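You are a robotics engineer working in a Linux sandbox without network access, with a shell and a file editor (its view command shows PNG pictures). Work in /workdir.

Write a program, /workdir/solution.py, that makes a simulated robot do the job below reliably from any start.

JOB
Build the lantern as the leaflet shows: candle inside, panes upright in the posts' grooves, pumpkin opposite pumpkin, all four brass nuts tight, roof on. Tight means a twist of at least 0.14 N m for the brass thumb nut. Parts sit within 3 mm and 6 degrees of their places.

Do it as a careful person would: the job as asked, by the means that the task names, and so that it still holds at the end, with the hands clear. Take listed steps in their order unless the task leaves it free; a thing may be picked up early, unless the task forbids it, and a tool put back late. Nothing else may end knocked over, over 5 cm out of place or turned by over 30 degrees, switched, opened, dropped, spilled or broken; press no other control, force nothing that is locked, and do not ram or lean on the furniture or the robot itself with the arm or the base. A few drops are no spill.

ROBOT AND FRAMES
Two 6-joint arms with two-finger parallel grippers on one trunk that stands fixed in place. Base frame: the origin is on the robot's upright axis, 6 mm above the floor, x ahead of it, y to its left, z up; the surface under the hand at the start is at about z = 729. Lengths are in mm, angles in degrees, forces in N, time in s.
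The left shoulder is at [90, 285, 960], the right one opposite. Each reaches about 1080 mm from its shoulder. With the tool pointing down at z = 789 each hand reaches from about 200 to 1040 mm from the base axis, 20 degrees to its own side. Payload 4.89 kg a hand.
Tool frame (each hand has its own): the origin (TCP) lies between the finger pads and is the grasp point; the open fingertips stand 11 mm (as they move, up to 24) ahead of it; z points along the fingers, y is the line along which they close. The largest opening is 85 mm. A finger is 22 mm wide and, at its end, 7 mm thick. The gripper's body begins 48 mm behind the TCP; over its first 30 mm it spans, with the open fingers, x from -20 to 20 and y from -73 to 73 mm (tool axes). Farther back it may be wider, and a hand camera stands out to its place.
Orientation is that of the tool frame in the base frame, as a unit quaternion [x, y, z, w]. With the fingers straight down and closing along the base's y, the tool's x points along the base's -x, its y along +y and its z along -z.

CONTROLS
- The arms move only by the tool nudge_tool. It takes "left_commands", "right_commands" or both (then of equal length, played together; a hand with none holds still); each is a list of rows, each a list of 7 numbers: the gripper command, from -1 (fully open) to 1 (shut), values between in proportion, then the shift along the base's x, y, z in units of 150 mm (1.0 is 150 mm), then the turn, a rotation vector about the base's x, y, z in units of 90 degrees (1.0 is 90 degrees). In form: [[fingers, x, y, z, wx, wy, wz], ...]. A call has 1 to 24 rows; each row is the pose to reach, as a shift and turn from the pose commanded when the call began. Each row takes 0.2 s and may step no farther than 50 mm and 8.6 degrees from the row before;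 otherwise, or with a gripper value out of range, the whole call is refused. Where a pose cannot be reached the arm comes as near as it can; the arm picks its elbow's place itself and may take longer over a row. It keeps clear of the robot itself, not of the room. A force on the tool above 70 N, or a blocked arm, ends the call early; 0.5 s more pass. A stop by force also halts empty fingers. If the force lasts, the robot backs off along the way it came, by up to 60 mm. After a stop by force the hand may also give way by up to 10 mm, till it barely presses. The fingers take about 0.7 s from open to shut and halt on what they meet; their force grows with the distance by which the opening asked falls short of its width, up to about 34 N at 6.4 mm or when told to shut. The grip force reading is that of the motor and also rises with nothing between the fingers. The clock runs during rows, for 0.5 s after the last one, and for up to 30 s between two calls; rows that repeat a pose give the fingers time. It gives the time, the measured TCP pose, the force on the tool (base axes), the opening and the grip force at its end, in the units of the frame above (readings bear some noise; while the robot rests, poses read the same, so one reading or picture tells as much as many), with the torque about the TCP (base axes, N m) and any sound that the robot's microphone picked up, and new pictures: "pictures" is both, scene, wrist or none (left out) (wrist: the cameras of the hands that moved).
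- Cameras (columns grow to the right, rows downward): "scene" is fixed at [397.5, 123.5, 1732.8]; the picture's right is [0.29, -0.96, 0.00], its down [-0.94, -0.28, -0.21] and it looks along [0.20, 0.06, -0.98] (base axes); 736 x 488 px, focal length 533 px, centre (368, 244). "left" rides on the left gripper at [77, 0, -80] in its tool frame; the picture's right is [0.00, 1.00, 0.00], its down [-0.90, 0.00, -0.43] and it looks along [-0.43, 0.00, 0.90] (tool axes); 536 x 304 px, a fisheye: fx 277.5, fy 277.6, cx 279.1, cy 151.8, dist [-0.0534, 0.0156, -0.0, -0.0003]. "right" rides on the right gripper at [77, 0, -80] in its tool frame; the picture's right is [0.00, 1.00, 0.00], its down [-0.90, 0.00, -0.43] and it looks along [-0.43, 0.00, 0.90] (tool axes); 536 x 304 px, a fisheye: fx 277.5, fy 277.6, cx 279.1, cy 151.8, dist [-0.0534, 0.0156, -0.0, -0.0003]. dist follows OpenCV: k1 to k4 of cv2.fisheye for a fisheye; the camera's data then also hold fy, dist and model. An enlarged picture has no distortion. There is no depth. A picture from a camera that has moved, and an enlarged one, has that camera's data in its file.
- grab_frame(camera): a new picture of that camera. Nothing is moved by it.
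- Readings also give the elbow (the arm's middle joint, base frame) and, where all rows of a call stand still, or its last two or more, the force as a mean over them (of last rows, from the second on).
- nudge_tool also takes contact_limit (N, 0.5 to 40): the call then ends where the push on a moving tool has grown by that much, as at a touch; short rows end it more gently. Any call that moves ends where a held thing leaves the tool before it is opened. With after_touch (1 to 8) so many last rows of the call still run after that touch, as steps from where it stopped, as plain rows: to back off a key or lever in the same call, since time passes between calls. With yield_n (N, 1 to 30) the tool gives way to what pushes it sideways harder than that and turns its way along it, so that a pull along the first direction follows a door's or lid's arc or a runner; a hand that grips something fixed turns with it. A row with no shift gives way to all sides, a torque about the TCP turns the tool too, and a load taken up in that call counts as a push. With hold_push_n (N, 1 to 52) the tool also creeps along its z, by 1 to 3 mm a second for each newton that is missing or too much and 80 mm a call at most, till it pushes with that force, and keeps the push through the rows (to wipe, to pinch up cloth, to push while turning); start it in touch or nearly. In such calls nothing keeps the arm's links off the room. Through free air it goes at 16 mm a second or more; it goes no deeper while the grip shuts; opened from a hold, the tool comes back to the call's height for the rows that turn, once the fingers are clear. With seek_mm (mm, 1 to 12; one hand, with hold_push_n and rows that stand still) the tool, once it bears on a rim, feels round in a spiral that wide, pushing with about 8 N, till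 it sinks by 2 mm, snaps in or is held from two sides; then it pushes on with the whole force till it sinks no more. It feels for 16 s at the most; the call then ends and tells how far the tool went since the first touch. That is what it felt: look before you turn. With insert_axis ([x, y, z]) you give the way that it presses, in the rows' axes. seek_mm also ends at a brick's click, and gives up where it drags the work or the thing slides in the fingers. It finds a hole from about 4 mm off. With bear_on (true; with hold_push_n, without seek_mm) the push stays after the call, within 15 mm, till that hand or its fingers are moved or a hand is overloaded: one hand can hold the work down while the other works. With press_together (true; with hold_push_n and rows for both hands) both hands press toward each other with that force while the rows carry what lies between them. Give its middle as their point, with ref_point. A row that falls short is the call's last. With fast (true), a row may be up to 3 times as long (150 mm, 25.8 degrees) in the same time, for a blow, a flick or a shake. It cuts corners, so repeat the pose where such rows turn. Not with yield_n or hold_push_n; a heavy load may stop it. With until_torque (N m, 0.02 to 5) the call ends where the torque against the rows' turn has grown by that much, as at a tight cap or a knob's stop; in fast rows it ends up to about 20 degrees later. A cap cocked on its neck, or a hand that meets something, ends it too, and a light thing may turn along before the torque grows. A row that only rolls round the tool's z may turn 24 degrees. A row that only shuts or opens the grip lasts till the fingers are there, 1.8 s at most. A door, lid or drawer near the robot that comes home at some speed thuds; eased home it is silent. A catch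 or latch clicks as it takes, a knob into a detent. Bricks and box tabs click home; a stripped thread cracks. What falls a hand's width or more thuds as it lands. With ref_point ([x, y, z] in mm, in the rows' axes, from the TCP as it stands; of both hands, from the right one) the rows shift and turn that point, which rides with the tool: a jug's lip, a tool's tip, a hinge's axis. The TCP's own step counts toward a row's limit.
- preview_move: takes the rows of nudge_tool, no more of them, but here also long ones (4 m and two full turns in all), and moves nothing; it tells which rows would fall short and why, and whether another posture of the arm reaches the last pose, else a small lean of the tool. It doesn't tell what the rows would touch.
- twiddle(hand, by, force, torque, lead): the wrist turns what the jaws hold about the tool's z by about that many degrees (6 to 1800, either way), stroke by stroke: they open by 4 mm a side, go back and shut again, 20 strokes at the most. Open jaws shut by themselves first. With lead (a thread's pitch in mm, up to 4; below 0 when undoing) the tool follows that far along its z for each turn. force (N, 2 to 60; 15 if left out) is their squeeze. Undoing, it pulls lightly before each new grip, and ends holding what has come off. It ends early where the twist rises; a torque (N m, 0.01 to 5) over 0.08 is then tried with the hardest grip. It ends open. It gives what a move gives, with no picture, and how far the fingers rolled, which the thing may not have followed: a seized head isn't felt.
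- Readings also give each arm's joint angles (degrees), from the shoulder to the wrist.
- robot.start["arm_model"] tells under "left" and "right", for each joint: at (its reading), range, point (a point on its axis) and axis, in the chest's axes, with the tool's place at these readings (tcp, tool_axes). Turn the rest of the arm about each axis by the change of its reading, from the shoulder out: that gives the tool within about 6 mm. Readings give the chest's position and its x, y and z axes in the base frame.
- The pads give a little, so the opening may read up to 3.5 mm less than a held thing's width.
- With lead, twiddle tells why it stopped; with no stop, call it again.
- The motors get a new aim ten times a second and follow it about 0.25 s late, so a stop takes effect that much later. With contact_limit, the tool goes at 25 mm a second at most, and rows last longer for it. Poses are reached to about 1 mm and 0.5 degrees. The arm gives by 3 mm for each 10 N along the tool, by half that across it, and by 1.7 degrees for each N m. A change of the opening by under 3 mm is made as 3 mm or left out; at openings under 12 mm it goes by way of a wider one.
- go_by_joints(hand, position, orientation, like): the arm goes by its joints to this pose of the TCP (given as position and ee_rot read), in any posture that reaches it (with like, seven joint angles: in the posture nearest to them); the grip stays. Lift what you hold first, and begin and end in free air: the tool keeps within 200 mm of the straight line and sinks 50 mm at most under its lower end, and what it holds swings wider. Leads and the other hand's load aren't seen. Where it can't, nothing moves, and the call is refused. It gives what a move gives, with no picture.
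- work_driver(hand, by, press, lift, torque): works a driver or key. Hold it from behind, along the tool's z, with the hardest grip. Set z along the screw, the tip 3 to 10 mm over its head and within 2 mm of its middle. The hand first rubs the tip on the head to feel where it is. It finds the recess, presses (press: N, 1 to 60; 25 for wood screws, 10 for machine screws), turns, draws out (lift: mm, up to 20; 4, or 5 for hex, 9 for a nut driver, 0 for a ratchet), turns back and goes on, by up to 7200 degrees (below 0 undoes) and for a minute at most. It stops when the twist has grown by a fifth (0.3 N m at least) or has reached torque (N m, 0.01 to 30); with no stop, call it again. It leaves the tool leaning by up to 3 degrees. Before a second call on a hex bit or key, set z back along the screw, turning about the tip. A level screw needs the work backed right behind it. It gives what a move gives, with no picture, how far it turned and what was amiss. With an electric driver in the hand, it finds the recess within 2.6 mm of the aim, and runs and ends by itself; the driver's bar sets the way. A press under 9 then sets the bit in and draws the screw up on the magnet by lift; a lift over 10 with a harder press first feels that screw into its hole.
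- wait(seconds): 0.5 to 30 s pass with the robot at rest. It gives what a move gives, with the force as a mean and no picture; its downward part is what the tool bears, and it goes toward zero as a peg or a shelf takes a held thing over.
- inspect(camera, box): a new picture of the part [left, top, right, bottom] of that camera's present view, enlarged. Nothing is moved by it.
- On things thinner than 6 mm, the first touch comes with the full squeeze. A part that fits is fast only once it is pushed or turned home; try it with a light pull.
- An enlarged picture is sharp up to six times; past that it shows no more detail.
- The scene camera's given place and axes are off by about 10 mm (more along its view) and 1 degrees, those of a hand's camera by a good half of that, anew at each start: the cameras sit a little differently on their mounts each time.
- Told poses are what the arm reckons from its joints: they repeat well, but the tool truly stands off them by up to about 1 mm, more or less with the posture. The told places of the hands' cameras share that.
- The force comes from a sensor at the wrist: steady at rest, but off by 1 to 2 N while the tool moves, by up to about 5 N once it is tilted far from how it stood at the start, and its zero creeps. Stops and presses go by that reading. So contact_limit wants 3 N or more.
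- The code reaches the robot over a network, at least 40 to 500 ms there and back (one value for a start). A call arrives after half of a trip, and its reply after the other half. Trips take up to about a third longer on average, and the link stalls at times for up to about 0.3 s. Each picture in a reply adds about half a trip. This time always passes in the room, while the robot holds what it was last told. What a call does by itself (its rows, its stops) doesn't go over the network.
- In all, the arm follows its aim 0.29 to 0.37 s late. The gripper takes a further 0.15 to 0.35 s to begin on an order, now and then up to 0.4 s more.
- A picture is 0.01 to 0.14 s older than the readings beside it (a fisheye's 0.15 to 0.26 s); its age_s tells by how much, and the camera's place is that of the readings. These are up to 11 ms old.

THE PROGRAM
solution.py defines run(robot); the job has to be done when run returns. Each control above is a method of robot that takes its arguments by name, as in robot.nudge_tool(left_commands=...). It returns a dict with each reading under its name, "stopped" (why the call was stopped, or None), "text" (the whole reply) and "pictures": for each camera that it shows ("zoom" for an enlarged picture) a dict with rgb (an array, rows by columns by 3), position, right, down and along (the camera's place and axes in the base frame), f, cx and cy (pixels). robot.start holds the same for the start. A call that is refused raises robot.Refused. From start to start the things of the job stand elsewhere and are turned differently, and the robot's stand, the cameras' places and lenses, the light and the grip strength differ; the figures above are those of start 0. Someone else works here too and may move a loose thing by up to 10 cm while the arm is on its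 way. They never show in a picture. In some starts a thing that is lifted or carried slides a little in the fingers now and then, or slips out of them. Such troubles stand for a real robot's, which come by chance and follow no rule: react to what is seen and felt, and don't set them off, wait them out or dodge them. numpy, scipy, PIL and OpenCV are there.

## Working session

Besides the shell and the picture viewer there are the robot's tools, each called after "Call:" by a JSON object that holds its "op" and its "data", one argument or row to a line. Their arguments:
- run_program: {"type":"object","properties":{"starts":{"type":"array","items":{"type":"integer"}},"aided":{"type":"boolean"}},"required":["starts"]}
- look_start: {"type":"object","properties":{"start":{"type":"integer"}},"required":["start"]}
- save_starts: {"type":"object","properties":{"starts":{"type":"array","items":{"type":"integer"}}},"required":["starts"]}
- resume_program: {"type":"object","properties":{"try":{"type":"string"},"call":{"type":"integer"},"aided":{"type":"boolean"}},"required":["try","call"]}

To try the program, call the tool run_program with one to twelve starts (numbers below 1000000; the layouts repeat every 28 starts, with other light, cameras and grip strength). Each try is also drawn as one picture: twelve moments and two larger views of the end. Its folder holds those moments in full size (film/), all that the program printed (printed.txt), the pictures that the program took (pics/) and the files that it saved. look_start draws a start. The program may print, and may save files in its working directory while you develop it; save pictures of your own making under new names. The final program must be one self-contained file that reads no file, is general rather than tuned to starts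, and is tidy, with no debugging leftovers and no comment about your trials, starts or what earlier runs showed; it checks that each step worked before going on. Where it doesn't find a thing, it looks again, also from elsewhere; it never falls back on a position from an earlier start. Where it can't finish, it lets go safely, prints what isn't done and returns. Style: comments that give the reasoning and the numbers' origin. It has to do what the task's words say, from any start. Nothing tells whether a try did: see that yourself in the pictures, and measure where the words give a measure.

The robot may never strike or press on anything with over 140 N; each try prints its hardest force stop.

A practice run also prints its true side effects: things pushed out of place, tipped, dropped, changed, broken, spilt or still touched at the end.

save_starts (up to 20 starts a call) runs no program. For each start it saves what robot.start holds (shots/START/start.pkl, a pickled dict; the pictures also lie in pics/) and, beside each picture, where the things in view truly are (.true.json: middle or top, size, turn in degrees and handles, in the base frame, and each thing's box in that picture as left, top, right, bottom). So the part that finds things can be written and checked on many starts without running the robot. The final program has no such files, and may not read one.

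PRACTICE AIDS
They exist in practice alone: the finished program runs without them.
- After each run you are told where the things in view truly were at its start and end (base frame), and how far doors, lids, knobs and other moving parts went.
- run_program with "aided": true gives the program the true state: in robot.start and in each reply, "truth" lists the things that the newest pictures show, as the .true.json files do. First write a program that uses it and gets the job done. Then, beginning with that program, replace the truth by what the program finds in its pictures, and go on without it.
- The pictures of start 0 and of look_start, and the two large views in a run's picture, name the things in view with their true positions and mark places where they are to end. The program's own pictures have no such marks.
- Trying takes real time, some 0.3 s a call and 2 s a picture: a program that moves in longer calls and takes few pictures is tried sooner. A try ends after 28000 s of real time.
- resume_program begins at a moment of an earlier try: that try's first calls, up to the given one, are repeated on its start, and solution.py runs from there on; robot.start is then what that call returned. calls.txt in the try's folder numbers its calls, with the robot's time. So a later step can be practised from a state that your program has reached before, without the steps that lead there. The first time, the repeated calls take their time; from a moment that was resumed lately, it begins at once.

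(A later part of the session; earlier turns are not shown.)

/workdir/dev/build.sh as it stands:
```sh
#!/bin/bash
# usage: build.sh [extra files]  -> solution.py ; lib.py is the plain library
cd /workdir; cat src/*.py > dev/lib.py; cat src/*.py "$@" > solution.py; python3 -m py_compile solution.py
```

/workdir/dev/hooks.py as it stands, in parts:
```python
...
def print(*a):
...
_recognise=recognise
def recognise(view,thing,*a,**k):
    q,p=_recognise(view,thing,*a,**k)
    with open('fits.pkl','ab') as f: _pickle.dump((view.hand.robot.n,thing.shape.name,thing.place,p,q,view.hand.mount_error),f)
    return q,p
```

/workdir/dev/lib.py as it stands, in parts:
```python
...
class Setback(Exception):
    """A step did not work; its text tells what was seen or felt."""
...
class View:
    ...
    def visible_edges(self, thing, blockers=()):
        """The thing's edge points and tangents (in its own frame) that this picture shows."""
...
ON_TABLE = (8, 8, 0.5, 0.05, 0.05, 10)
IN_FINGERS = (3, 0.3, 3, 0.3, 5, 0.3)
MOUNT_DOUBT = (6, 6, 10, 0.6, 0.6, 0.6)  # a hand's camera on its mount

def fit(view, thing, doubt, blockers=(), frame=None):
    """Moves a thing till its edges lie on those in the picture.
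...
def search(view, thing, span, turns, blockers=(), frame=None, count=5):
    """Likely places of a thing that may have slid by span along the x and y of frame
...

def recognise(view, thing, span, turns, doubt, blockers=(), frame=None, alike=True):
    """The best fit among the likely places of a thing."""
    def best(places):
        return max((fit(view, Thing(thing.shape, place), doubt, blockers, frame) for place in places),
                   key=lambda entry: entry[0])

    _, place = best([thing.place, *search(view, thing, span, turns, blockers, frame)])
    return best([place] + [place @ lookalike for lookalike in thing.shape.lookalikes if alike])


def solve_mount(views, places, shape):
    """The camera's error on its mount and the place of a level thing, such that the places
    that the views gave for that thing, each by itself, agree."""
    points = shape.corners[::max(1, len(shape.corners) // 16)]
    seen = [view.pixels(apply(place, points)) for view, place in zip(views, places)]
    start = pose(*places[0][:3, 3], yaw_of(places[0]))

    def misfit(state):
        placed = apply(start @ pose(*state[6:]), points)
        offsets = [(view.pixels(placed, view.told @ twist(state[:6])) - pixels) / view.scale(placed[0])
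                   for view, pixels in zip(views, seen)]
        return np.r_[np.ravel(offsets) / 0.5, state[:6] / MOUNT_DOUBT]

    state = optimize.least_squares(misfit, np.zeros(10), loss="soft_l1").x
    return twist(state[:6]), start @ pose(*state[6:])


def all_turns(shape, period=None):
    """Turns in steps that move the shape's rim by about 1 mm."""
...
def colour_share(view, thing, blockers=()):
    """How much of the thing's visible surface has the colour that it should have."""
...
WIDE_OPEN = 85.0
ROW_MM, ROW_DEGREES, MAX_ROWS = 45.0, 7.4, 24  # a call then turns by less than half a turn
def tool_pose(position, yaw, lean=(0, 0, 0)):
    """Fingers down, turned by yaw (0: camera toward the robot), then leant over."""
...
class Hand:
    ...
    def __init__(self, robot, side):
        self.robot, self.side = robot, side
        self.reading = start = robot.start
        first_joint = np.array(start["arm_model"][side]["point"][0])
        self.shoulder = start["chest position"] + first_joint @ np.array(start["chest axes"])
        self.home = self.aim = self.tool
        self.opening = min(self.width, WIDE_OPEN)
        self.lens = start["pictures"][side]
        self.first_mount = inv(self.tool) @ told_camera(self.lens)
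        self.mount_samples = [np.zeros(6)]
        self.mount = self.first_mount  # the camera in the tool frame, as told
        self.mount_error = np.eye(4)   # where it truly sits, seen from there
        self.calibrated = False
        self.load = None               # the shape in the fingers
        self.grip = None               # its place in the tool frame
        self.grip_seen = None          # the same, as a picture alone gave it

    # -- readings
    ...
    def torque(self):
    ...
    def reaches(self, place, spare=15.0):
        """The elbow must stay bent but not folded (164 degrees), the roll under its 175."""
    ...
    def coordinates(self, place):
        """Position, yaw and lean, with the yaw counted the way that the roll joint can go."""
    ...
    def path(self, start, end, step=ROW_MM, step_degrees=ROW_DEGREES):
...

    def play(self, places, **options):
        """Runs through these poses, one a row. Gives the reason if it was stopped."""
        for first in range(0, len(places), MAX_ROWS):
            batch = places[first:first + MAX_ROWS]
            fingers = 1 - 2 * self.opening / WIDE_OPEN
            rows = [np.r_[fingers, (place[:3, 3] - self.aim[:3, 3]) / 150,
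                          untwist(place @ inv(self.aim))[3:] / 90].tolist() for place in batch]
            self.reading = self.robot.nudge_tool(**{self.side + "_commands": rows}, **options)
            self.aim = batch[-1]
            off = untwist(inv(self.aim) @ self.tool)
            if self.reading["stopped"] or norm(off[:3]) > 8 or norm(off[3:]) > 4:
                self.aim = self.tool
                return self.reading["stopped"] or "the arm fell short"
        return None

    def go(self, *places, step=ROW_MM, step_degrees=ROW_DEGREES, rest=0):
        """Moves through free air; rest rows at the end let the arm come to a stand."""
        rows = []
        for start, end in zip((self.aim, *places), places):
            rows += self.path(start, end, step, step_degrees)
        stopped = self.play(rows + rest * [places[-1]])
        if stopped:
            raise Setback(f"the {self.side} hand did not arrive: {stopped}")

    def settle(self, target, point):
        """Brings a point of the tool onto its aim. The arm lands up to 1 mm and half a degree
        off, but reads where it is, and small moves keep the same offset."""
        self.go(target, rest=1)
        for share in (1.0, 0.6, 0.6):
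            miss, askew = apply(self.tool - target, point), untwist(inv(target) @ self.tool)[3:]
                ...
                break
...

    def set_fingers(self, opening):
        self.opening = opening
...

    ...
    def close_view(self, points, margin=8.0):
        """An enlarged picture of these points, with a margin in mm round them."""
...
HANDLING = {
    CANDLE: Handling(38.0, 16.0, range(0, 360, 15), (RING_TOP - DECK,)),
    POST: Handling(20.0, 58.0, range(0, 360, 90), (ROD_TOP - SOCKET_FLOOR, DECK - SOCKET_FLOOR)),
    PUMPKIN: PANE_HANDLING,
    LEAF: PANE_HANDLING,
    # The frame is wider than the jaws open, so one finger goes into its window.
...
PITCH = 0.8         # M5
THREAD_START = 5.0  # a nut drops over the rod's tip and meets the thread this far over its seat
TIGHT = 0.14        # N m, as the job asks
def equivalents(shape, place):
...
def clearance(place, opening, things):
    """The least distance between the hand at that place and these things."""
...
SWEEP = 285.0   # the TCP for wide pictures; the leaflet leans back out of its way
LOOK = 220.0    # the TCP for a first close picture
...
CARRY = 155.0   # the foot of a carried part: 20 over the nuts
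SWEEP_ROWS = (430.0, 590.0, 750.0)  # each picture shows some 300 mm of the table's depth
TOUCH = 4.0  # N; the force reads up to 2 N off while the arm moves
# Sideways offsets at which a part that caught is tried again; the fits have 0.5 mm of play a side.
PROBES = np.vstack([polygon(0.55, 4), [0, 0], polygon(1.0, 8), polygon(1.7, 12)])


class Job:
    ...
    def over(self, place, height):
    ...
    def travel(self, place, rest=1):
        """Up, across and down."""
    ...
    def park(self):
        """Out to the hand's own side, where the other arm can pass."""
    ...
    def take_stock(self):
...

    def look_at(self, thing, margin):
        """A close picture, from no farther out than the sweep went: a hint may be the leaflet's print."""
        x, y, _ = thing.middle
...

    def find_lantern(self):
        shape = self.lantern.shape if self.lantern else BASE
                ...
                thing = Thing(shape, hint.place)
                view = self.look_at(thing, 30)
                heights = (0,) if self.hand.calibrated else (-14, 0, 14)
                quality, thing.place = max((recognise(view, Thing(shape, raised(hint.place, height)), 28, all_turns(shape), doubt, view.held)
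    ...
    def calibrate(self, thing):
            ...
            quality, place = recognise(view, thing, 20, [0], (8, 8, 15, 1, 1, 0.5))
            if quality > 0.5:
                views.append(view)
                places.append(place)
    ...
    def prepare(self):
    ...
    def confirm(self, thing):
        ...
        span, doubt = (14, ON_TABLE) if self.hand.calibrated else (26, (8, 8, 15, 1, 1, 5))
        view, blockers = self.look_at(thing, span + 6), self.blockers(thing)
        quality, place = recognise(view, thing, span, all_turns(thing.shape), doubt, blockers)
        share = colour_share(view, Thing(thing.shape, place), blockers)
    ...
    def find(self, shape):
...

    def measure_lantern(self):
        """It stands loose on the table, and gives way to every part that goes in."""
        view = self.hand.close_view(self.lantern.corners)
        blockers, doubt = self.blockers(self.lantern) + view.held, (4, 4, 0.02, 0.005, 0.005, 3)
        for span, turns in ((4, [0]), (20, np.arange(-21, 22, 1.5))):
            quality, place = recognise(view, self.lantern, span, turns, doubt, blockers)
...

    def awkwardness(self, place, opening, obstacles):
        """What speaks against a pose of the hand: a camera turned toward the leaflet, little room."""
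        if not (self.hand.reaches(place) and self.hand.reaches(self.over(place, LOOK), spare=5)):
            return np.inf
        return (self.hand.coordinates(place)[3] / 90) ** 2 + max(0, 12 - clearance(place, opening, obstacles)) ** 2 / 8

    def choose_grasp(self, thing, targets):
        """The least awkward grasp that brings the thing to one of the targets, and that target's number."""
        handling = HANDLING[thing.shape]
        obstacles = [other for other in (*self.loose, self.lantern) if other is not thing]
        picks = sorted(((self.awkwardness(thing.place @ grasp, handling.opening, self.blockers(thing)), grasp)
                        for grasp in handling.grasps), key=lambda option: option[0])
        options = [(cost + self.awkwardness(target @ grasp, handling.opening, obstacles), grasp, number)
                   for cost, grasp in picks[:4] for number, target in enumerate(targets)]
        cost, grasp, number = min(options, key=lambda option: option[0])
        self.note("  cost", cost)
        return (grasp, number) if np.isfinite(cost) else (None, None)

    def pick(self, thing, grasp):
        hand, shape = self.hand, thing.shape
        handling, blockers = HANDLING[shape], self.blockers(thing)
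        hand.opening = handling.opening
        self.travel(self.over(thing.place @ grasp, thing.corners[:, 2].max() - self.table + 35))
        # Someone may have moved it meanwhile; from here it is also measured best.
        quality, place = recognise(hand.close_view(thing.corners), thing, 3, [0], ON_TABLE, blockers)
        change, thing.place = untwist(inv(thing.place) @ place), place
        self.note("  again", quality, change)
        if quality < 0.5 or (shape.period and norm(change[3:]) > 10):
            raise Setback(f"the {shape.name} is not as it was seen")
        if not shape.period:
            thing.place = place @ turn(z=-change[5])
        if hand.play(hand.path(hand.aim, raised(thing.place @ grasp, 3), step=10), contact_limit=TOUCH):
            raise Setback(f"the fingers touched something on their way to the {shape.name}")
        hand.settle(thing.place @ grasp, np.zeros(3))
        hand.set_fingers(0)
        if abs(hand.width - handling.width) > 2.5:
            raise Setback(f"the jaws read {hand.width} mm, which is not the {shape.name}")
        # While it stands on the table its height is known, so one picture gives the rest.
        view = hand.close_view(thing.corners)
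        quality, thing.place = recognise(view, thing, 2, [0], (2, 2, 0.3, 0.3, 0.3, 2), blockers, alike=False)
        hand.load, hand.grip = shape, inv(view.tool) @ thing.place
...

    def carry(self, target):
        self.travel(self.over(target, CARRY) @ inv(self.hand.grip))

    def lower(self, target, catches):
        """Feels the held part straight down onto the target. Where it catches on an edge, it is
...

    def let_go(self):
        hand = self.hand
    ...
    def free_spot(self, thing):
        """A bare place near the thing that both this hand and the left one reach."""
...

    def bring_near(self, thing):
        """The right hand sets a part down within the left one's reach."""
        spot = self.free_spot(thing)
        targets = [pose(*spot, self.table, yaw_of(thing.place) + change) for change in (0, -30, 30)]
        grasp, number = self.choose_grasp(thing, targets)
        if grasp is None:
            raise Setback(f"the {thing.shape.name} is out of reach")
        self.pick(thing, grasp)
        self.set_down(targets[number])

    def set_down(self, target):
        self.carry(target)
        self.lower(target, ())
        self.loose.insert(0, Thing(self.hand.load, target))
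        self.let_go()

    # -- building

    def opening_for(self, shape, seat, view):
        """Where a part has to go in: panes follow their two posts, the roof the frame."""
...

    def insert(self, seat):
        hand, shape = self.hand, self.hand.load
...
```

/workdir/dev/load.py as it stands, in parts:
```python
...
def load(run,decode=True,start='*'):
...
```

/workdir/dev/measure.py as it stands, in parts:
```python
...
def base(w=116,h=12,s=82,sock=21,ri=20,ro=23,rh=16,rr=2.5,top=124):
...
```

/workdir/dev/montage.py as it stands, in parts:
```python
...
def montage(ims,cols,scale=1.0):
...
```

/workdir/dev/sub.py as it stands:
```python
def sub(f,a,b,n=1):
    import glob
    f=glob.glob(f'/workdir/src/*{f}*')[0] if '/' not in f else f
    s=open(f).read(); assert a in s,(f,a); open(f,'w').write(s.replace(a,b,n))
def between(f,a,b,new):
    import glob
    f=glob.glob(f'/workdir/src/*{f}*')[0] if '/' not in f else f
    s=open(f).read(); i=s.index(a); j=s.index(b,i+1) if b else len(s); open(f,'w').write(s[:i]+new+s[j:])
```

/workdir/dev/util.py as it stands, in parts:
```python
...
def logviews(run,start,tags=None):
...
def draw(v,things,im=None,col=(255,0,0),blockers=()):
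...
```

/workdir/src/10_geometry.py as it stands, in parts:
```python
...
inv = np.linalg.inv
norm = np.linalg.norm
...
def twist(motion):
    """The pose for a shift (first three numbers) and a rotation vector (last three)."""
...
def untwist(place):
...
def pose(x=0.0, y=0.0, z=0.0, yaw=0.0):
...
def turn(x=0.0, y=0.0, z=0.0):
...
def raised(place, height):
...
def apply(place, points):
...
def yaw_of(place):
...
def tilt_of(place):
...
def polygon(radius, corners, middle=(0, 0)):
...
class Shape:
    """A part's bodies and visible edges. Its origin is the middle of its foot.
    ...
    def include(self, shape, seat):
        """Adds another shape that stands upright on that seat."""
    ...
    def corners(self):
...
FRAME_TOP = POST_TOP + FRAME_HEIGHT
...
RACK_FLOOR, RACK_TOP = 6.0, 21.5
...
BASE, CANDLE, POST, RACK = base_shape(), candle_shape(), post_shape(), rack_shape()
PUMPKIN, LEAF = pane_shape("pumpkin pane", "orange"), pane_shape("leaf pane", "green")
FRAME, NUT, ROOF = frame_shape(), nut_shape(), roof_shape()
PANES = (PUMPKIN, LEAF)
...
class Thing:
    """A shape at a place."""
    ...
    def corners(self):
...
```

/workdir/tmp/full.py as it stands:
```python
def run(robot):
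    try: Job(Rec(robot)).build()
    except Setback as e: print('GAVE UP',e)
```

View /workdir/tmp/m1.png

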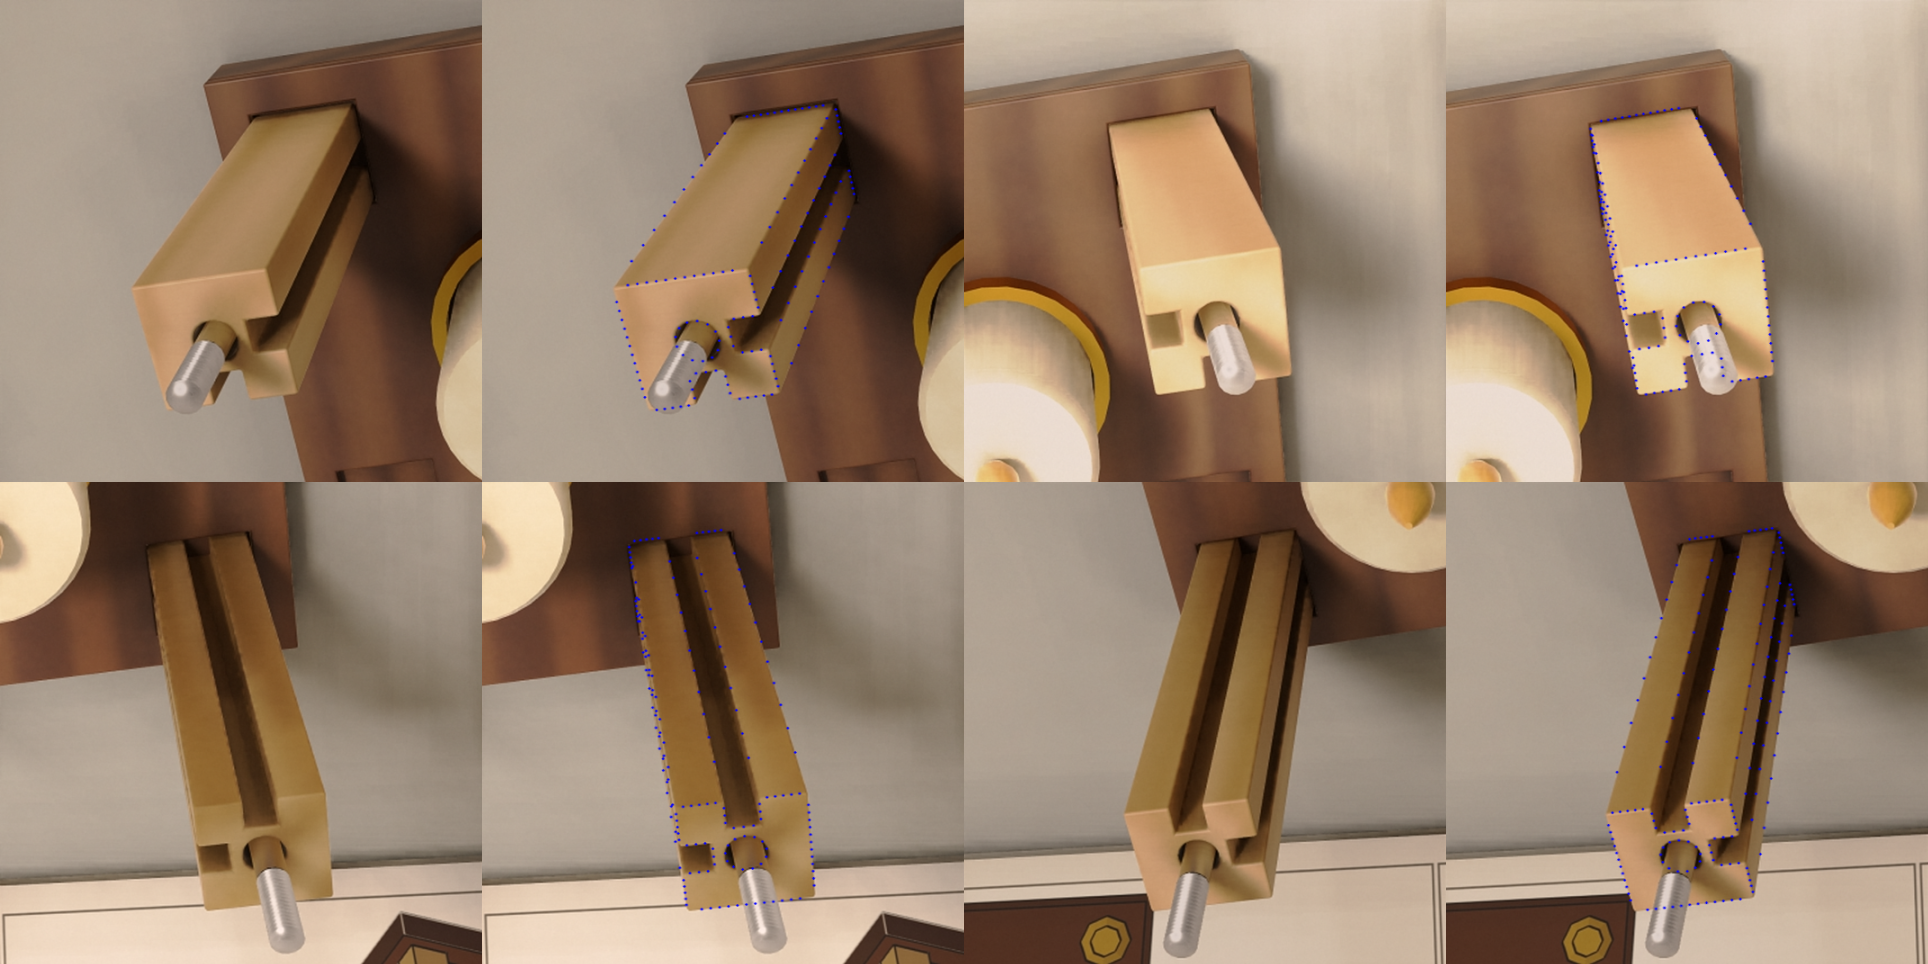

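```bash
cd /workdir && PYTHONPATH=dev python3 - <<'E'
from sub import *
between('25_','def recognise','def solve_mount','''def recognise(view, thing, span, turns, doubt, blockers=(), frame=None, alike=True):
    """The best fit among the likely places of a thing."""
    def fits(places):
        return [fit(view, Thing(thing.shape, place), doubt, blockers, frame) for place in places]

    def evidence(entry):  # an edge that is there is met 7 times in 10, one that is not twice
        return (entry[0] - 0.45) * len(view.visible_edges(Thing(thing.shape, entry[1]), blockers)[0])

    _, place = max(fits([thing.place, *search(view, thing, span, turns, blockers, frame)]), key=lambda entry: entry[0])
    return max(fits([place] + [place @ lookalike for lookalike in thing.shape.lookalikes if alike]), key=evidence)


''')
sub('25_','''IN_FINGERS = (3, 0.3, 3, 0.3, 5, 0.3)
''','''# A held part, in axes whose x and y lie in the pads: as it was gripped, and once it has slid.
PADS = pose(z=12) @ turn(x=90)
AS_GRIPPED = (1.5, 0.12, 0.3, 0.3, 1, 0.02)
SLID = (3, 3, 0.3, 0.3, 1, 5)
''')
sub('30_','''        self.grip_seen = None          # the same, as a picture alone gave it
''','''        self.source = None             # where it was picked up
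''')
between('30_','    def play','    def go','''    def play(self, places, **options):
        """Runs through these poses, one a row. Gives the reason if it was stopped."""
        for first in range(0, len(places), MAX_ROWS):
            start, batch = self.aim, places[first:first + MAX_ROWS]
            fingers = 1 - 2 * self.opening / WIDE_OPEN
            rows = [np.r_[fingers, (place - start)[:3, 3] / 150, untwist(place @ inv(start))[3:] / 90].tolist()
                    for place in batch]
            self.reading = self.robot.nudge_tool(**{self.side + "_commands": rows}, **options)
            self.aim = batch[-1]
            off = untwist(inv(self.aim) @ self.tool)
            if self.reading["stopped"] or norm(off[:3]) > 8 or norm(off[3:]) > 4:
                self.aim = self.halted_on([start, *batch])
                return self.reading["stopped"] or "the arm fell short"
        return None

    def halted_on(self, places):
        """After a stop, the robot aims at that point of the rows' line which the tool has got to."""
        line, here = np.array([self.coordinates(place) for place in places]), self.coordinates(self.tool)
        steps = np.diff(line, axis=0)
        shares = ((here - line[:-1]) * steps).sum(axis=1) / ((steps ** 2).sum(axis=1) + 1e-9)
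        at = min(line[:-1] + shares.clip(0, 1)[:, None] * steps, key=lambda point: norm(point - here))
        return tool_pose(at[:3], at[3], at[4:]) if norm(at - here) < 2 else self.tool

''')
between('30_','    def settle','    def set_fingers','''    def settle(self, target, point, tolerance=0.35):
        """Brings a point of the tool onto its aim.

        The arm lands up to 1 mm and half a degree off, but reads where it is. It leaves out or
        overdoes moves as small as that, so each correction goes by a short detour.
        """
        self.go(target, step=15, rest=1)
        for _ in range(3):
            askew = norm(untwist(inv(target) @ self.tool)[3:]) > tolerance
            miss = apply(self.tool - target, np.zeros(3) if askew else point)
            if norm(miss[:2]) < tolerance and not askew:
                break
            self.aim = pose(*0.7 * miss) @ self.aim
            self.go(raised(target, 1.5) @ turn(x=1.2 * askew, z=1.2 * askew), target, rest=1)

''')
sub('40_','''# Sideways offsets at which a part that caught is tried again; the fits have 0.5 mm of play a side.
PROBES = np.vstack([polygon(0.55, 4), [0, 0], polygon(1.0, 8), polygon(1.7, 12)])
''','''

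class Hunch:
    """Odds on how far beside its measured place an opening truly is, as the tries tell them."""

    PLAY = 0.65
    OFFSETS = np.moveaxis(np.mgrid[-30:31, -30:31], 0, -1) / 10

    def __init__(self, middle, doubt):
        self.odds = (1 + (norm(self.OFFSETS - middle, axis=2) / doubt) ** 2 / 3) ** -3

    def caught_at(self, offset):
        self.odds *= 1 - 0.9 * np.exp(-(norm(self.OFFSETS - offset, axis=2) / self.PLAY) ** 4)

    def best_try(self):
        chances = ndimage.gaussian_filter(self.odds, 4.0)  # the play and the arm's scatter together
        return self.OFFSETS.reshape(-1, 2)[chances.argmax()]
''')
between('40_','    def awkwardness','    def carry','''    def awkwardness(self, place, opening, obstacles):
        """What speaks against a pose of the hand: little room, or a camera that is turned away
        from the robot, all the more at the back of the table, where the leaflet stands."""
        if not (self.hand.reaches(place) and self.hand.reaches(self.over(place, LOOK + 20), spare=5)):
            return np.inf
        turned = (self.hand.coordinates(place)[3] / 90) ** 2 * (1 + max(0, place[0, 3] - 700) / 25)
        return turned + max(0, 12 - clearance(place, opening, obstacles)) ** 2 / 8

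    def best_way(self, thing, grasp, targets):
        """The awkwardness and the number of the target to which that grasp brings the thing best."""
        obstacles = [other for other in (*self.loose, self.lantern) if other is not thing]
        return min((self.awkwardness(target @ grasp, HANDLING[thing.shape].opening, obstacles), number)
                   for number, target in enumerate(targets))

    def choose_grasp(self, thing, targets):
        """The least awkward grasp that brings the thing to one of the targets, if there is any."""
        handling = HANDLING[thing.shape]
        picks = sorted(((self.awkwardness(thing.place @ grasp, handling.opening, self.blockers(thing)), grasp)
                        for grasp in handling.grasps), key=lambda option: option[0])
        cost, grasp = min(((cost + self.best_way(thing, grasp, targets)[0], grasp) for cost, grasp in picks[:4]),
                          key=lambda option: option[0])
        self.note("  cost", cost)
        return grasp if np.isfinite(cost) else None

    def pick(self, thing, grasp):
        hand, shape = self.hand, thing.shape
        handling = HANDLING[shape]
        hand.opening = handling.opening
        self.travel(self.over(thing.place @ grasp, thing.corners[:, 2].max() - self.table + 35))
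        # Someone may have moved it meanwhile; from here it is also measured best.
        quality, place = recognise(hand.close_view(thing.corners), thing, 2, [0], ON_TABLE, self.blockers(thing))
        change, thing.place = untwist(inv(thing.place) @ place), place
        self.note("  again", quality, change)
        if quality < 0.5 or (shape.period and norm(change[3:]) > 10):
            raise Setback(f"the {shape.name} is not as it was seen")
        if not shape.period:
            thing.place = place @ turn(z=-change[5])
        if hand.play(hand.path(hand.aim, raised(thing.place @ grasp, 3), step=10), contact_limit=TOUCH):
            raise Setback(f"the fingers touched something on their way to the {shape.name}")
        hand.settle(thing.place @ grasp, np.zeros(3), tolerance=0.6)
        grip = inv(hand.tool) @ thing.place
        hand.set_fingers(0)
        self.note("  gripped", hand.width, untwist(grip @ grasp))
        if abs(hand.width - handling.width) > 2.5:
            raise Setback(f"the jaws read {hand.width} mm, which is not the {shape.name}")
        # The pads centre it and square it up between them.
        hand.grip = twist(untwist(grip @ grasp) * [1, 0, 1, 0, 1, 0]) @ inv(grasp)
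        hand.load, hand.source = shape, thing.place
        self.loose.remove(thing)
        hand.go(raised(hand.aim, 25), step=8)
        hand.go(raised(hand.aim, self.table + CARRY - 25 - thing.corners[:, 2].min()), step=25)

    def holds(self):
        return self.hand.load and self.hand.width > HANDLING[self.hand.load].width - 3

    def measure_load(self):
        """Checks that the part is still held, and measures how."""
        hand, shape = self.hand, self.hand.load
        if not self.holds():
            raise Setback(f"the {shape.name} has slipped out")
        view = hand.close_view(apply(hand.tool @ hand.grip, shape.corners), 14)
        pads = view.tool @ PADS
        _, place = recognise(view, *view.held, 1, [0], AS_GRIPPED, frame=pads)
        quality, free = fit(view, Thing(shape, place), SLID, frame=pads)
        other = recognise(view, Thing(shape, place), 10, np.arange(-15, 15.1, 1.5), SLID, frame=pads, alike=False)
        self.note("  load", untwist(inv(view.tool) @ place @ inv(hand.grip)), quality, untwist(inv(pads) @ free @ inv(place) @ pads)[[0, 1, 5]],
                  other[0], untwist(inv(pads) @ other[1] @ inv(place) @ pads)[[0, 1, 5]], hand.width)
        if other[0] > quality + 0.12:
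            quality, free = other
        if quality < 0.45:
            raise Setback(f"the {shape.name} has turned in the fingers")
        # One picture alone tells depth and lean only to about 1 mm and 0.6 degrees.
        slide = untwist(inv(pads) @ free @ inv(place) @ pads)
        hand.grip = inv(view.tool) @ (free if abs(slide[1]) > 1.3 or abs(slide[5]) > 0.8 else place)

''')
between('40_','    def lower','    def let_go','''    def lower(self, target, catches, doubt=0.5, tries=8):
        """Feels the held part straight down onto the target; tells whether it got there.

        Where it catches on an edge, it is lifted and tried a little to the side, since sliding it
        would drag the lantern along.
        """
        hand, offset = self.hand, np.zeros(2)

        def tool_at(height):
            return pose(*offset, height) @ target @ inv(hand.grip)

        hunch, lowest = Hunch(offset, doubt), max(catches, default=3)
        start = lowest + 4
        hand.settle(tool_at(start), hand.grip[:3, 3])
        while tries:
            heights = [start]
            while heights[-1] > -4:  # a stop takes 0.3 s, so it goes at 5 mm/s near every edge
                gap = min(heights[-1] - edge for edge in (*catches, 0) if heights[-1] - edge > -4)
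                heights.append(heights[-1] - np.clip(gap - 4, 1, 25))
            hand.play([tool_at(height) for height in heights[1:]], contact_limit=TOUCH)
            *beside, height = (hand.tool @ hand.grip - target)[:3, 3]
            self.note("  lowered", offset, np.array(beside), height, untwist(inv(target) @ hand.tool @ hand.grip)[3:])
            if height < 1.7 or not self.holds():  # if it slid out, the next picture tells where to
                return True
            if height < lowest - 5:  # it has passed an edge, so this offset was about right
                hunch, lowest, tries = Hunch(beside, 0.6), height, tries + 3
            hunch.caught_at(beside)
            start, offset, tries = height + 2.5, hunch.best_try(), tries - 1
            hand.go(raised(hand.aim, 4), tool_at(start), rest=1)
        return False

''')
between('40_','    def bring_near','    # -- building','''    def bring_near(self, thing):
        """The right hand sets a part down within the left one's reach."""
        spot = self.free_spot(thing)
        targets = [pose(*spot, self.table, yaw_of(thing.place) + change) for change in (0, -30, 30)]
        grasp = self.choose_grasp(thing, targets)
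        if grasp is None:
            raise Setback(f"the {thing.shape.name} is out of reach")
        self.pick(thing, grasp)
        self.set_down(targets[self.best_way(thing, grasp, targets)[1]])

    def set_down(self, target):
        shape = self.hand.load
        self.carry(target)
        self.measure_load()
        self.lower(target, [RACK_TOP - RACK_FLOOR] * (shape in PANES))
        self.loose.insert(0, Thing(shape, target))
        self.let_go()

''')
between('40_','    def insert','','''    def ways_in(self, shape):
        """Every open seat for that part, in each of the turns that it may have: (number, seat)."""
        return [(number, way) for number, seat in enumerate(self.open_seats[shape]) for way in equivalents(shape, seat)]

    def insert(self):
        """Brings the held part to a seat and lets go of it. Gives the seat's number and place."""
        hand, shape = self.hand, self.hand.load
        ways, catches = self.ways_in(shape), np.array(HANDLING[shape].catches)
        stop = THREAD_START * (shape is NUT)
        for doubt, tries in ((0.5, 6), (0.7, 8), (1.0, 12)):
            cost, choice = self.best_way(Thing(shape, pose()), inv(hand.grip), [self.lantern.place @ way for _, way in ways])
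            if not np.isfinite(cost):
                break
            number, seat = ways[choice]
            self.carry(self.lantern.place @ seat)
            grip = hand.grip
            self.measure_load()
            view = self.measure_lantern()
            if not view:
                self.find_lantern()
                self.take_stock()
            elif norm(untwist(inv(grip) @ hand.grip)[3:]) < 45:
                if self.lower(raised(self.opening_for(shape, seat, view), stop), catches - stop, doubt, tries):
                    if shape is NUT and self.holds():
                        self.screw_down()
                    self.let_go()
                    return number, seat
                hand.go(self.over(hand.aim @ hand.grip, CARRY) @ inv(hand.grip), step=10)
        raise Setback(f"the {shape.name} does not go in")

    def screw_down(self):
        """Runs the held nut down its rod and tightens it.

        The lantern would turn along before the nut is tight, so the hand presses it onto the
        table for the last turns: the arm's give makes 3 N of each mm.
        """
        hand = self.hand
        nut = (hand.tool @ hand.grip)[:3, 3]
        # A first turn about the nut's own axis catches the thread, however it sits in the fingers.
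        hand.go(*[pose(*nut, -angle) @ pose(*-nut) @ hand.aim for angle in (20, 40, 60)])
        hand.load = None
        gap, heading = nut[2] - self.table - FRAME_TOP, hand.heading(nut)
        lowest = self.table + FRAME_TOP + HANDLING[NUT].grasps[0][2, 3] + 1

        def tool_at(roll, press=0.0):
            return tool_pose((*nut[:2], lowest + gap - press), heading + roll)

        def regrip(limit):
            """Takes a new grip on the nut's flats, as near to that roll as they allow."""
            roll = hand.coordinates(hand.aim)[3] - heading
            hand.set_fingers(HANDLING[NUT].opening)
            hand.go(tool_at(roll))
            roll += (limit - roll) // NUT.period * NUT.period
            hand.go(tool_at(roll), step_degrees=23)  # a pure roll may go that fast
            hand.set_fingers(0)
            return roll

        for _ in range(16):  # 7 strokes would do
            roll, rows = regrip(165), []
            for row in range(1, 37):
                gap = max(0, gap - PITCH * 7.5 / 360)
                rows.append(tool_at(roll - 7.5 * row, press=1.5 * (gap < 2)))
            if hand.play(rows[:18], until_torque=0.05) or hand.play(rows[18:], until_torque=0.05):
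                self.note("  seated", gap, hand.torque[2], hand.force)
                # A stop rolls back a little, so the last bit goes in single steps of about 0.05 N m.
                roll, felt = regrip(60), []
                slack = hand.torque[2]
                for step in range(1, 15):
                    hand.go(tool_at(roll - 6 * step, press=2.5), rest=1)
                    felt.append(hand.torque[2] - slack)
                    if felt[-1] > 1.5 * TIGHT or sum(torque > TIGHT / 2 for torque in felt) > 4:
                        break  # tight, or else the pads or the lantern slide
                self.note("  twist", np.array(felt), hand.force, hand.width)
                if max(felt) > 1.25 * TIGHT:
                    return
        raise Setback("the nut turns without getting tight")

    def check(self, shape, seat):
        """Looks whether the part sits where it should; gives its turn on the base."""
        for aside in (0, 80, -80):
            self.look_at(Thing(BASE, pose(y=aside) @ self.lantern.place))
            part = Thing(shape, self.lantern.place @ seat)
            if not self.measure_lantern(part):
                self.find_lantern()
            part.place = self.lantern.place @ seat
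            view = self.hand.close_view(part.corners)
            turns = all_turns(shape) if shape is NUT else [0]
            quality, place = recognise(view, part, 2, turns, (0.7, 0.7, 0.3, 0.5, 0.5, 3), [self.lantern], alike=False)
            share = colour_share(view, Thing(shape, place), [self.lantern])
            off = inv(part.place) @ place
            self.note("  sits", quality, share, untwist(off), self.hand.reading["clock"])
            if quality > 0.45 and share > 0.3 and norm(apply(off, shape.middle) - shape.middle) < 3 and tilt_of(off) < 6:
                return yaw_of(seat @ off)
        raise Setback(f"the {shape.name} is not on its seat")

    def add_part(self, shape):
        thing, grasp = self.find(shape), None
        if self.hand is self.left:
            grasp = self.choose_grasp(thing, [self.lantern.place @ way for _, way in self.ways_in(shape)])
        if grasp is None:
            self.bring_near(thing)
            return
        self.pick(thing, grasp)
        number, seat = self.insert()
        yaw = self.check(shape, seat)
        del self.open_seats[shape][number]
        self.built.append((shape, pose(*seat[:3, 3], yaw) if shape is NUT else seat))
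        self.lantern.shape = Shape("lantern", period=360)
        for part in ((BASE, pose()), *self.built):
            self.lantern.shape.include(*part)

    def recover(self):
        """Empties the hand after a setback; a part that is still held goes back where it came from."""
        if self.holds():
            self.set_down(self.hand.source)
        else:
            self.let_go()

    def build(self):
        if not self.left.calibrated:
            self.prepare()
        for shape, seats in self.open_seats.items():
            setbacks = 0
            while seats:
                self.checkpoint()
                try:
                    self.add_part(shape)
                except Setback as setback:
                    print(f"{shape.name}: {setback}")
                    setbacks += 1
                    self.recover()
                    if setbacks > 1:
                        raise
        self.park()

''')
between('40_','    def look_at','    def find_lantern','''    def look_at(self, thing):
        """Goes to see it closely, but no farther out than the sweep went: a hint may be the leaflet's print."""
        x, y, _ = thing.middle
        self.travel(self.over(tool_pose((min(x - 40, SWEEP_ROWS[-1]), y, 0), 0), SWEEP if self.hand.load else LOOK))

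''')
sub('40_','''                view = self.look_at(thing, 30)
''','''                self.look_at(thing)
                view = self.hand.close_view(thing.corners, 30)
''')
sub('40_','''        view, blockers = self.look_at(thing, span + 6), self.blockers(thing)
''','''        self.look_at(thing)
        view, blockers = self.hand.close_view(thing.corners, span + 6), self.blockers(thing)
''')
sub('40_','def measure_lantern(self):','def measure_lantern(self, *newcomers):')
sub('40_','''        blockers, doubt = self.blockers(self.lantern) + view.held, (4, 4, 0.02, 0.005, 0.005, 3)
''','''        blockers, doubt = [*self.blockers(self.lantern), *view.held, *newcomers], (4, 4, 0.02, 0.005, 0.005, 3)
''')
sub('40_','''            if quality > 0.5:
                self.lantern.place = place''','''            if quality > 0.42:
                self.lantern.place = place''')
E
dev/build.sh dev/rec.py dev/hooks.py tmp/full.py
cat > tmp/c.py <<'E'
import sys,time; sys.path.insert(0,'dev')
from util import *
SH={s.name:s for s in (BASE,POST,PUMPKIN,LEAF,CANDLE,FRAME,ROOF,NUT,RACK)}
V={v.n:v for v in logviews(14,12)}
err=twist([3.97,-2.14,-0.46,0.03,-0.45,-0.99]); ims=[]
S={}
with open('runs/014_start12/states.pkl','rb') as f:
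    while f.peek(1): n,s=pickle.load(f); S[n]=s
for n,k in ((110,111),(420,421),(437,421),(484,485),(501,485)):
    v=V[n]; v.hand.mount_error=err; sh=Shape('l')
    for s,p in [('base',pose())]+S[k]['built']: sh.include(SH[s],p)
    out=[]
    for off in ((0,0,0,0),(10,0,0,0),(0,12,0,0),(30,5,0,0),(-3,-40,0,5),(0,0,0,12),(0,80,0,0)):
        t=time.time(); q,p=recognise(v,Thing(sh,S[k]['lantern']@pose(*off)),4,[0],(4,4,.02,.005,.005,3)); out.append(q)
        if not any(off) and n>430: ims.append(draw(v,[Thing(sh,p)]))
    print(n,np.array(out),time.time()-t)
cv2.imwrite('tmp/m1.png',montage(ims,3,1.2))
E
python3 tmp/c.py
```

```text
110 [0.77 0.77 0.32 0.2  0.21 0.28 0.45] 0.03072214126586914
420 [0.68 0.35 0.32 0.19 0.16 0.31 0.47] 0.0357661247253418
437 [0.63 0.31 0.27 0.15 0.14 0.26 0.41] 0.03755021095275879
484 [0.61 0.34 0.3  0.2  0.19 0.29 0.46] 0.04005146026611328
501 [0.54 0.28 0.25 0.17 0.21 0.29 0.53] 0.03970694541931152
```

View /workdir/tmp/m1.png

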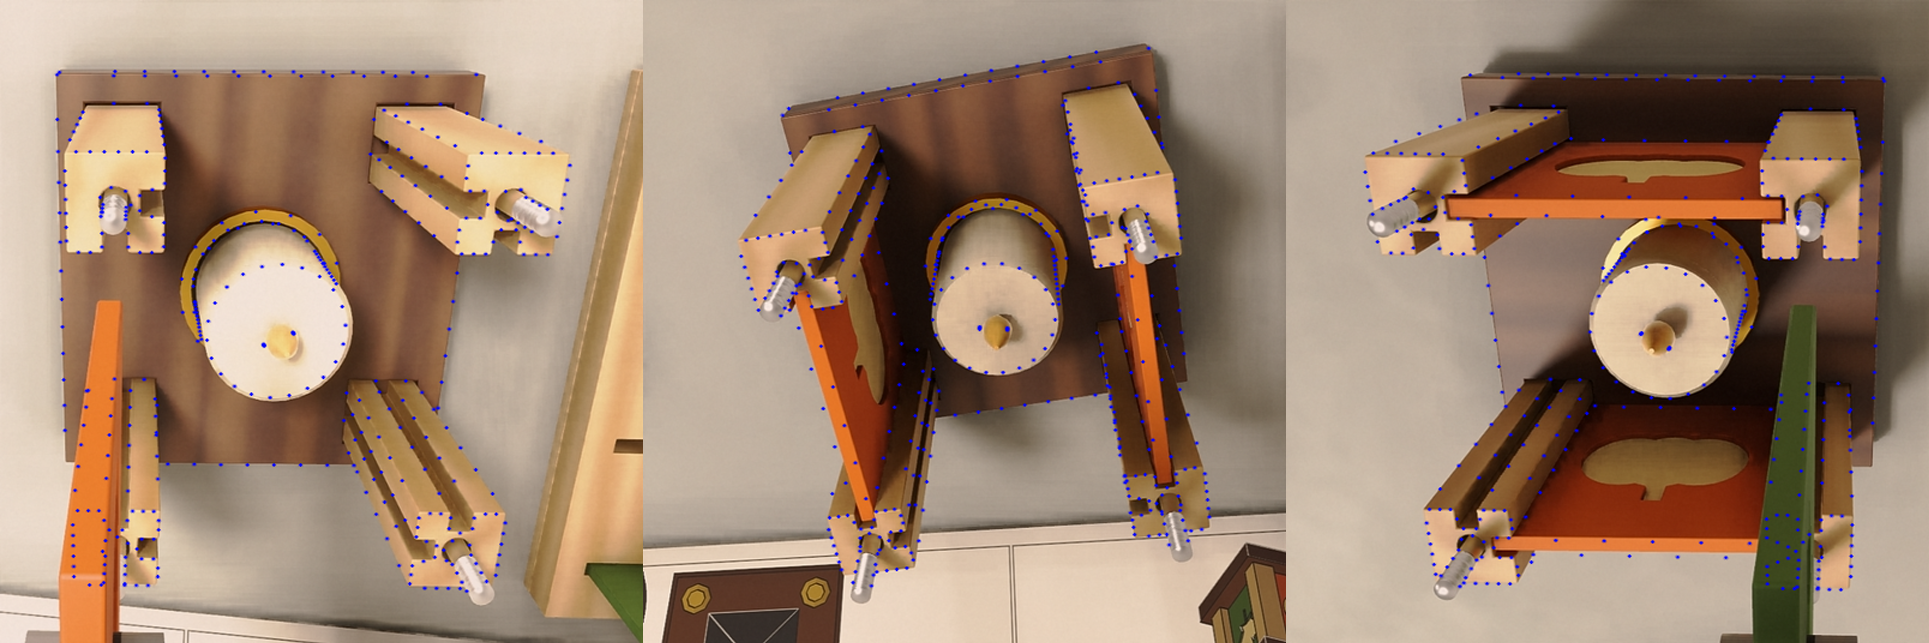

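Call:
{"op": "run_program", "data": {
  "starts": [0,13]
}}

```text
start 0: the program ran to its end; ended at 1433 s after 658 calls; force stops 0; side effects: none; picture: runs/015_start0/film.png
truly, at the start (base frame, mm): lantern base middle [554.0, 93.0, 791.0], turned -45.0 degrees; grooved post middle [491.0, 405.0, 774.0], turned -82.0 degrees; grooved post middle [585.0, 523.0, 774.0], turned 22.0 degrees; grooved post middle [757.0, 448.0, 774.0], turned -89.0 degrees; grooved post middle [706.0, 506.0, 774.0], turned 177.0 degrees; pumpkin pane middle [579.0, 304.0, 778.0], turned -127.0 degrees; leaf pane middle [544.0, 330.0, 778.0], turned -127.0 degrees; pumpkin pane middle [614.0, 277.0, 778.0], turned -127.0 degrees; leaf pane middle [649.0, 250.0, 778.0], turned -127.0 degrees; battery candle middle [694.0, 26.0, 759.0], turned 180.0 degrees; lantern frame middle [621.0, -90.0, 734.0], turned -6.0 degrees; lantern roof middle [736.0, -44.0, 749.0], turned 88.0 degrees; brass thumb nut middle [706.0, 145.0, 738.0], turned -146.0 degrees; brass thumb nut middle [369.0, -21.0, 738.0], turned -86.0 degrees; brass thumb nut middle [570.0, -184.0, 738.0], turned 92.0 degrees; brass thumb nut middle [755.0, 85.0, 738.0], turned -169.0 degrees
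truly, at the end (base frame, mm): lantern base middle [556.0, 94.0, 791.0], turned -48.0 degrees; grooved post middle [559.0, 151.0, 788.0], turned -138.0 degrees; grooved post middle [553.0, 38.0, 788.0], turned 42.0 degrees; grooved post middle [499.0, 97.0, 788.0], turned -49.0 degrees; grooved post middle [612.0, 91.0, 788.0], turned 132.0 degrees; pumpkin pane middle [583.0, 65.0, 789.0], turned -138.0 degrees; leaf pane middle [526.0, 67.0, 789.0], turned 132.0 degrees; pumpkin pane middle [530.0, 124.0, 789.0], turned -138.0 degrees; leaf pane middle [586.0, 122.0, 789.0], turned 132.0 degrees; battery candle middle [556.0, 95.0, 777.0], turned 149.0 degrees; lantern frame middle [556.0, 94.0, 838.0], turned -48.0 degrees; lantern roof middle [556.0, 94.0, 858.0], turned 132.0 degrees; brass thumb nut middle [559.0, 151.0, 853.0], turned -125.0 degrees; brass thumb nut middle [499.0, 97.0, 853.0], turned -80.0 degrees; brass thumb nut middle [553.0, 38.0, 853.0], turned 105.0 degrees; brass thumb nut middle [612.0, 91.0, 853.0], turned -168.0 degrees

start 13: the program ran to its end; ended at 2131 s after 1033 calls; force stops 0; side effects: none; picture: runs/015_start13/film.png
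truly, at the start (base frame, mm): lantern base middle [693.0, 157.0, 793.0], turned 54.0 degrees; grooved post middle [565.0, 463.0, 776.0], turned -83.0 degrees; grooved post middle [717.0, 376.0, 776.0], turned 17.0 degrees; grooved post middle [647.0, 427.0, 776.0], turned -66.0 degrees; grooved post middle [729.0, 433.0, 776.0], turned -166.0 degrees; pumpkin pane middle [549.0, 323.0, 780.0], turned -76.0 degrees; leaf pane middle [506.0, 312.0, 780.0], turned -76.0 degrees; pumpkin pane middle [592.0, 333.0, 780.0], turned -76.0 degrees; leaf pane middle [635.0, 344.0, 780.0], turned -76.0 degrees; battery candle middle [841.0, -112.0, 761.0], turned -164.0 degrees; lantern frame middle [470.0, 30.0, 736.0], turned 107.0 degrees; lantern roof middle [749.0, 21.0, 751.0], turned 178.0 degrees; brass thumb nut middle [580.0, -140.0, 740.0], turned -9.0 degrees; brass thumb nut middle [522.0, 197.0, 740.0], turned 133.0 degrees; brass thumb nut middle [636.0, -73.0, 740.0], turned 126.0 degrees; brass thumb nut middle [732.0, -119.0, 740.0], turned -85.0 degrees
truly, at the end (base frame, mm): lantern base middle [691.0, 155.0, 793.0], turned 51.0 degrees; grooved post middle [685.0, 212.0, 790.0], turned -129.0 degrees; grooved post middle [747.0, 161.0, 790.0], turned 141.0 degrees; grooved post middle [635.0, 149.0, 790.0], turned -40.0 degrees; grooved post middle [697.0, 99.0, 790.0], turned 52.0 degrees; pumpkin pane middle [722.0, 130.0, 791.0], turned 51.0 degrees; leaf pane middle [666.0, 123.0, 791.0], turned -39.0 degrees; pumpkin pane middle [659.0, 180.0, 791.0], turned 51.0 degrees; leaf pane middle [716.0, 186.0, 791.0], turned -39.0 degrees; battery candle middle [690.0, 155.0, 779.0], turned 152.0 degrees; lantern frame middle [691.0, 155.0, 840.0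], turned 51.0 degrees; lantern roof middle [691.0, 155.0, 860.0], turned 141.0 degrees; brass thumb nut middle [635.0, 149.0, 855.0], turned -22.0 degrees; brass thumb nut middle [697.0, 99.0, 855.0], turned 113.0 degrees; brass thumb nut middle [685.0, 212.0, 855.0], turned 111.0 degrees; brass thumb nut middle [748.0, 161.0, 855.0], turned -64.0 degrees
```

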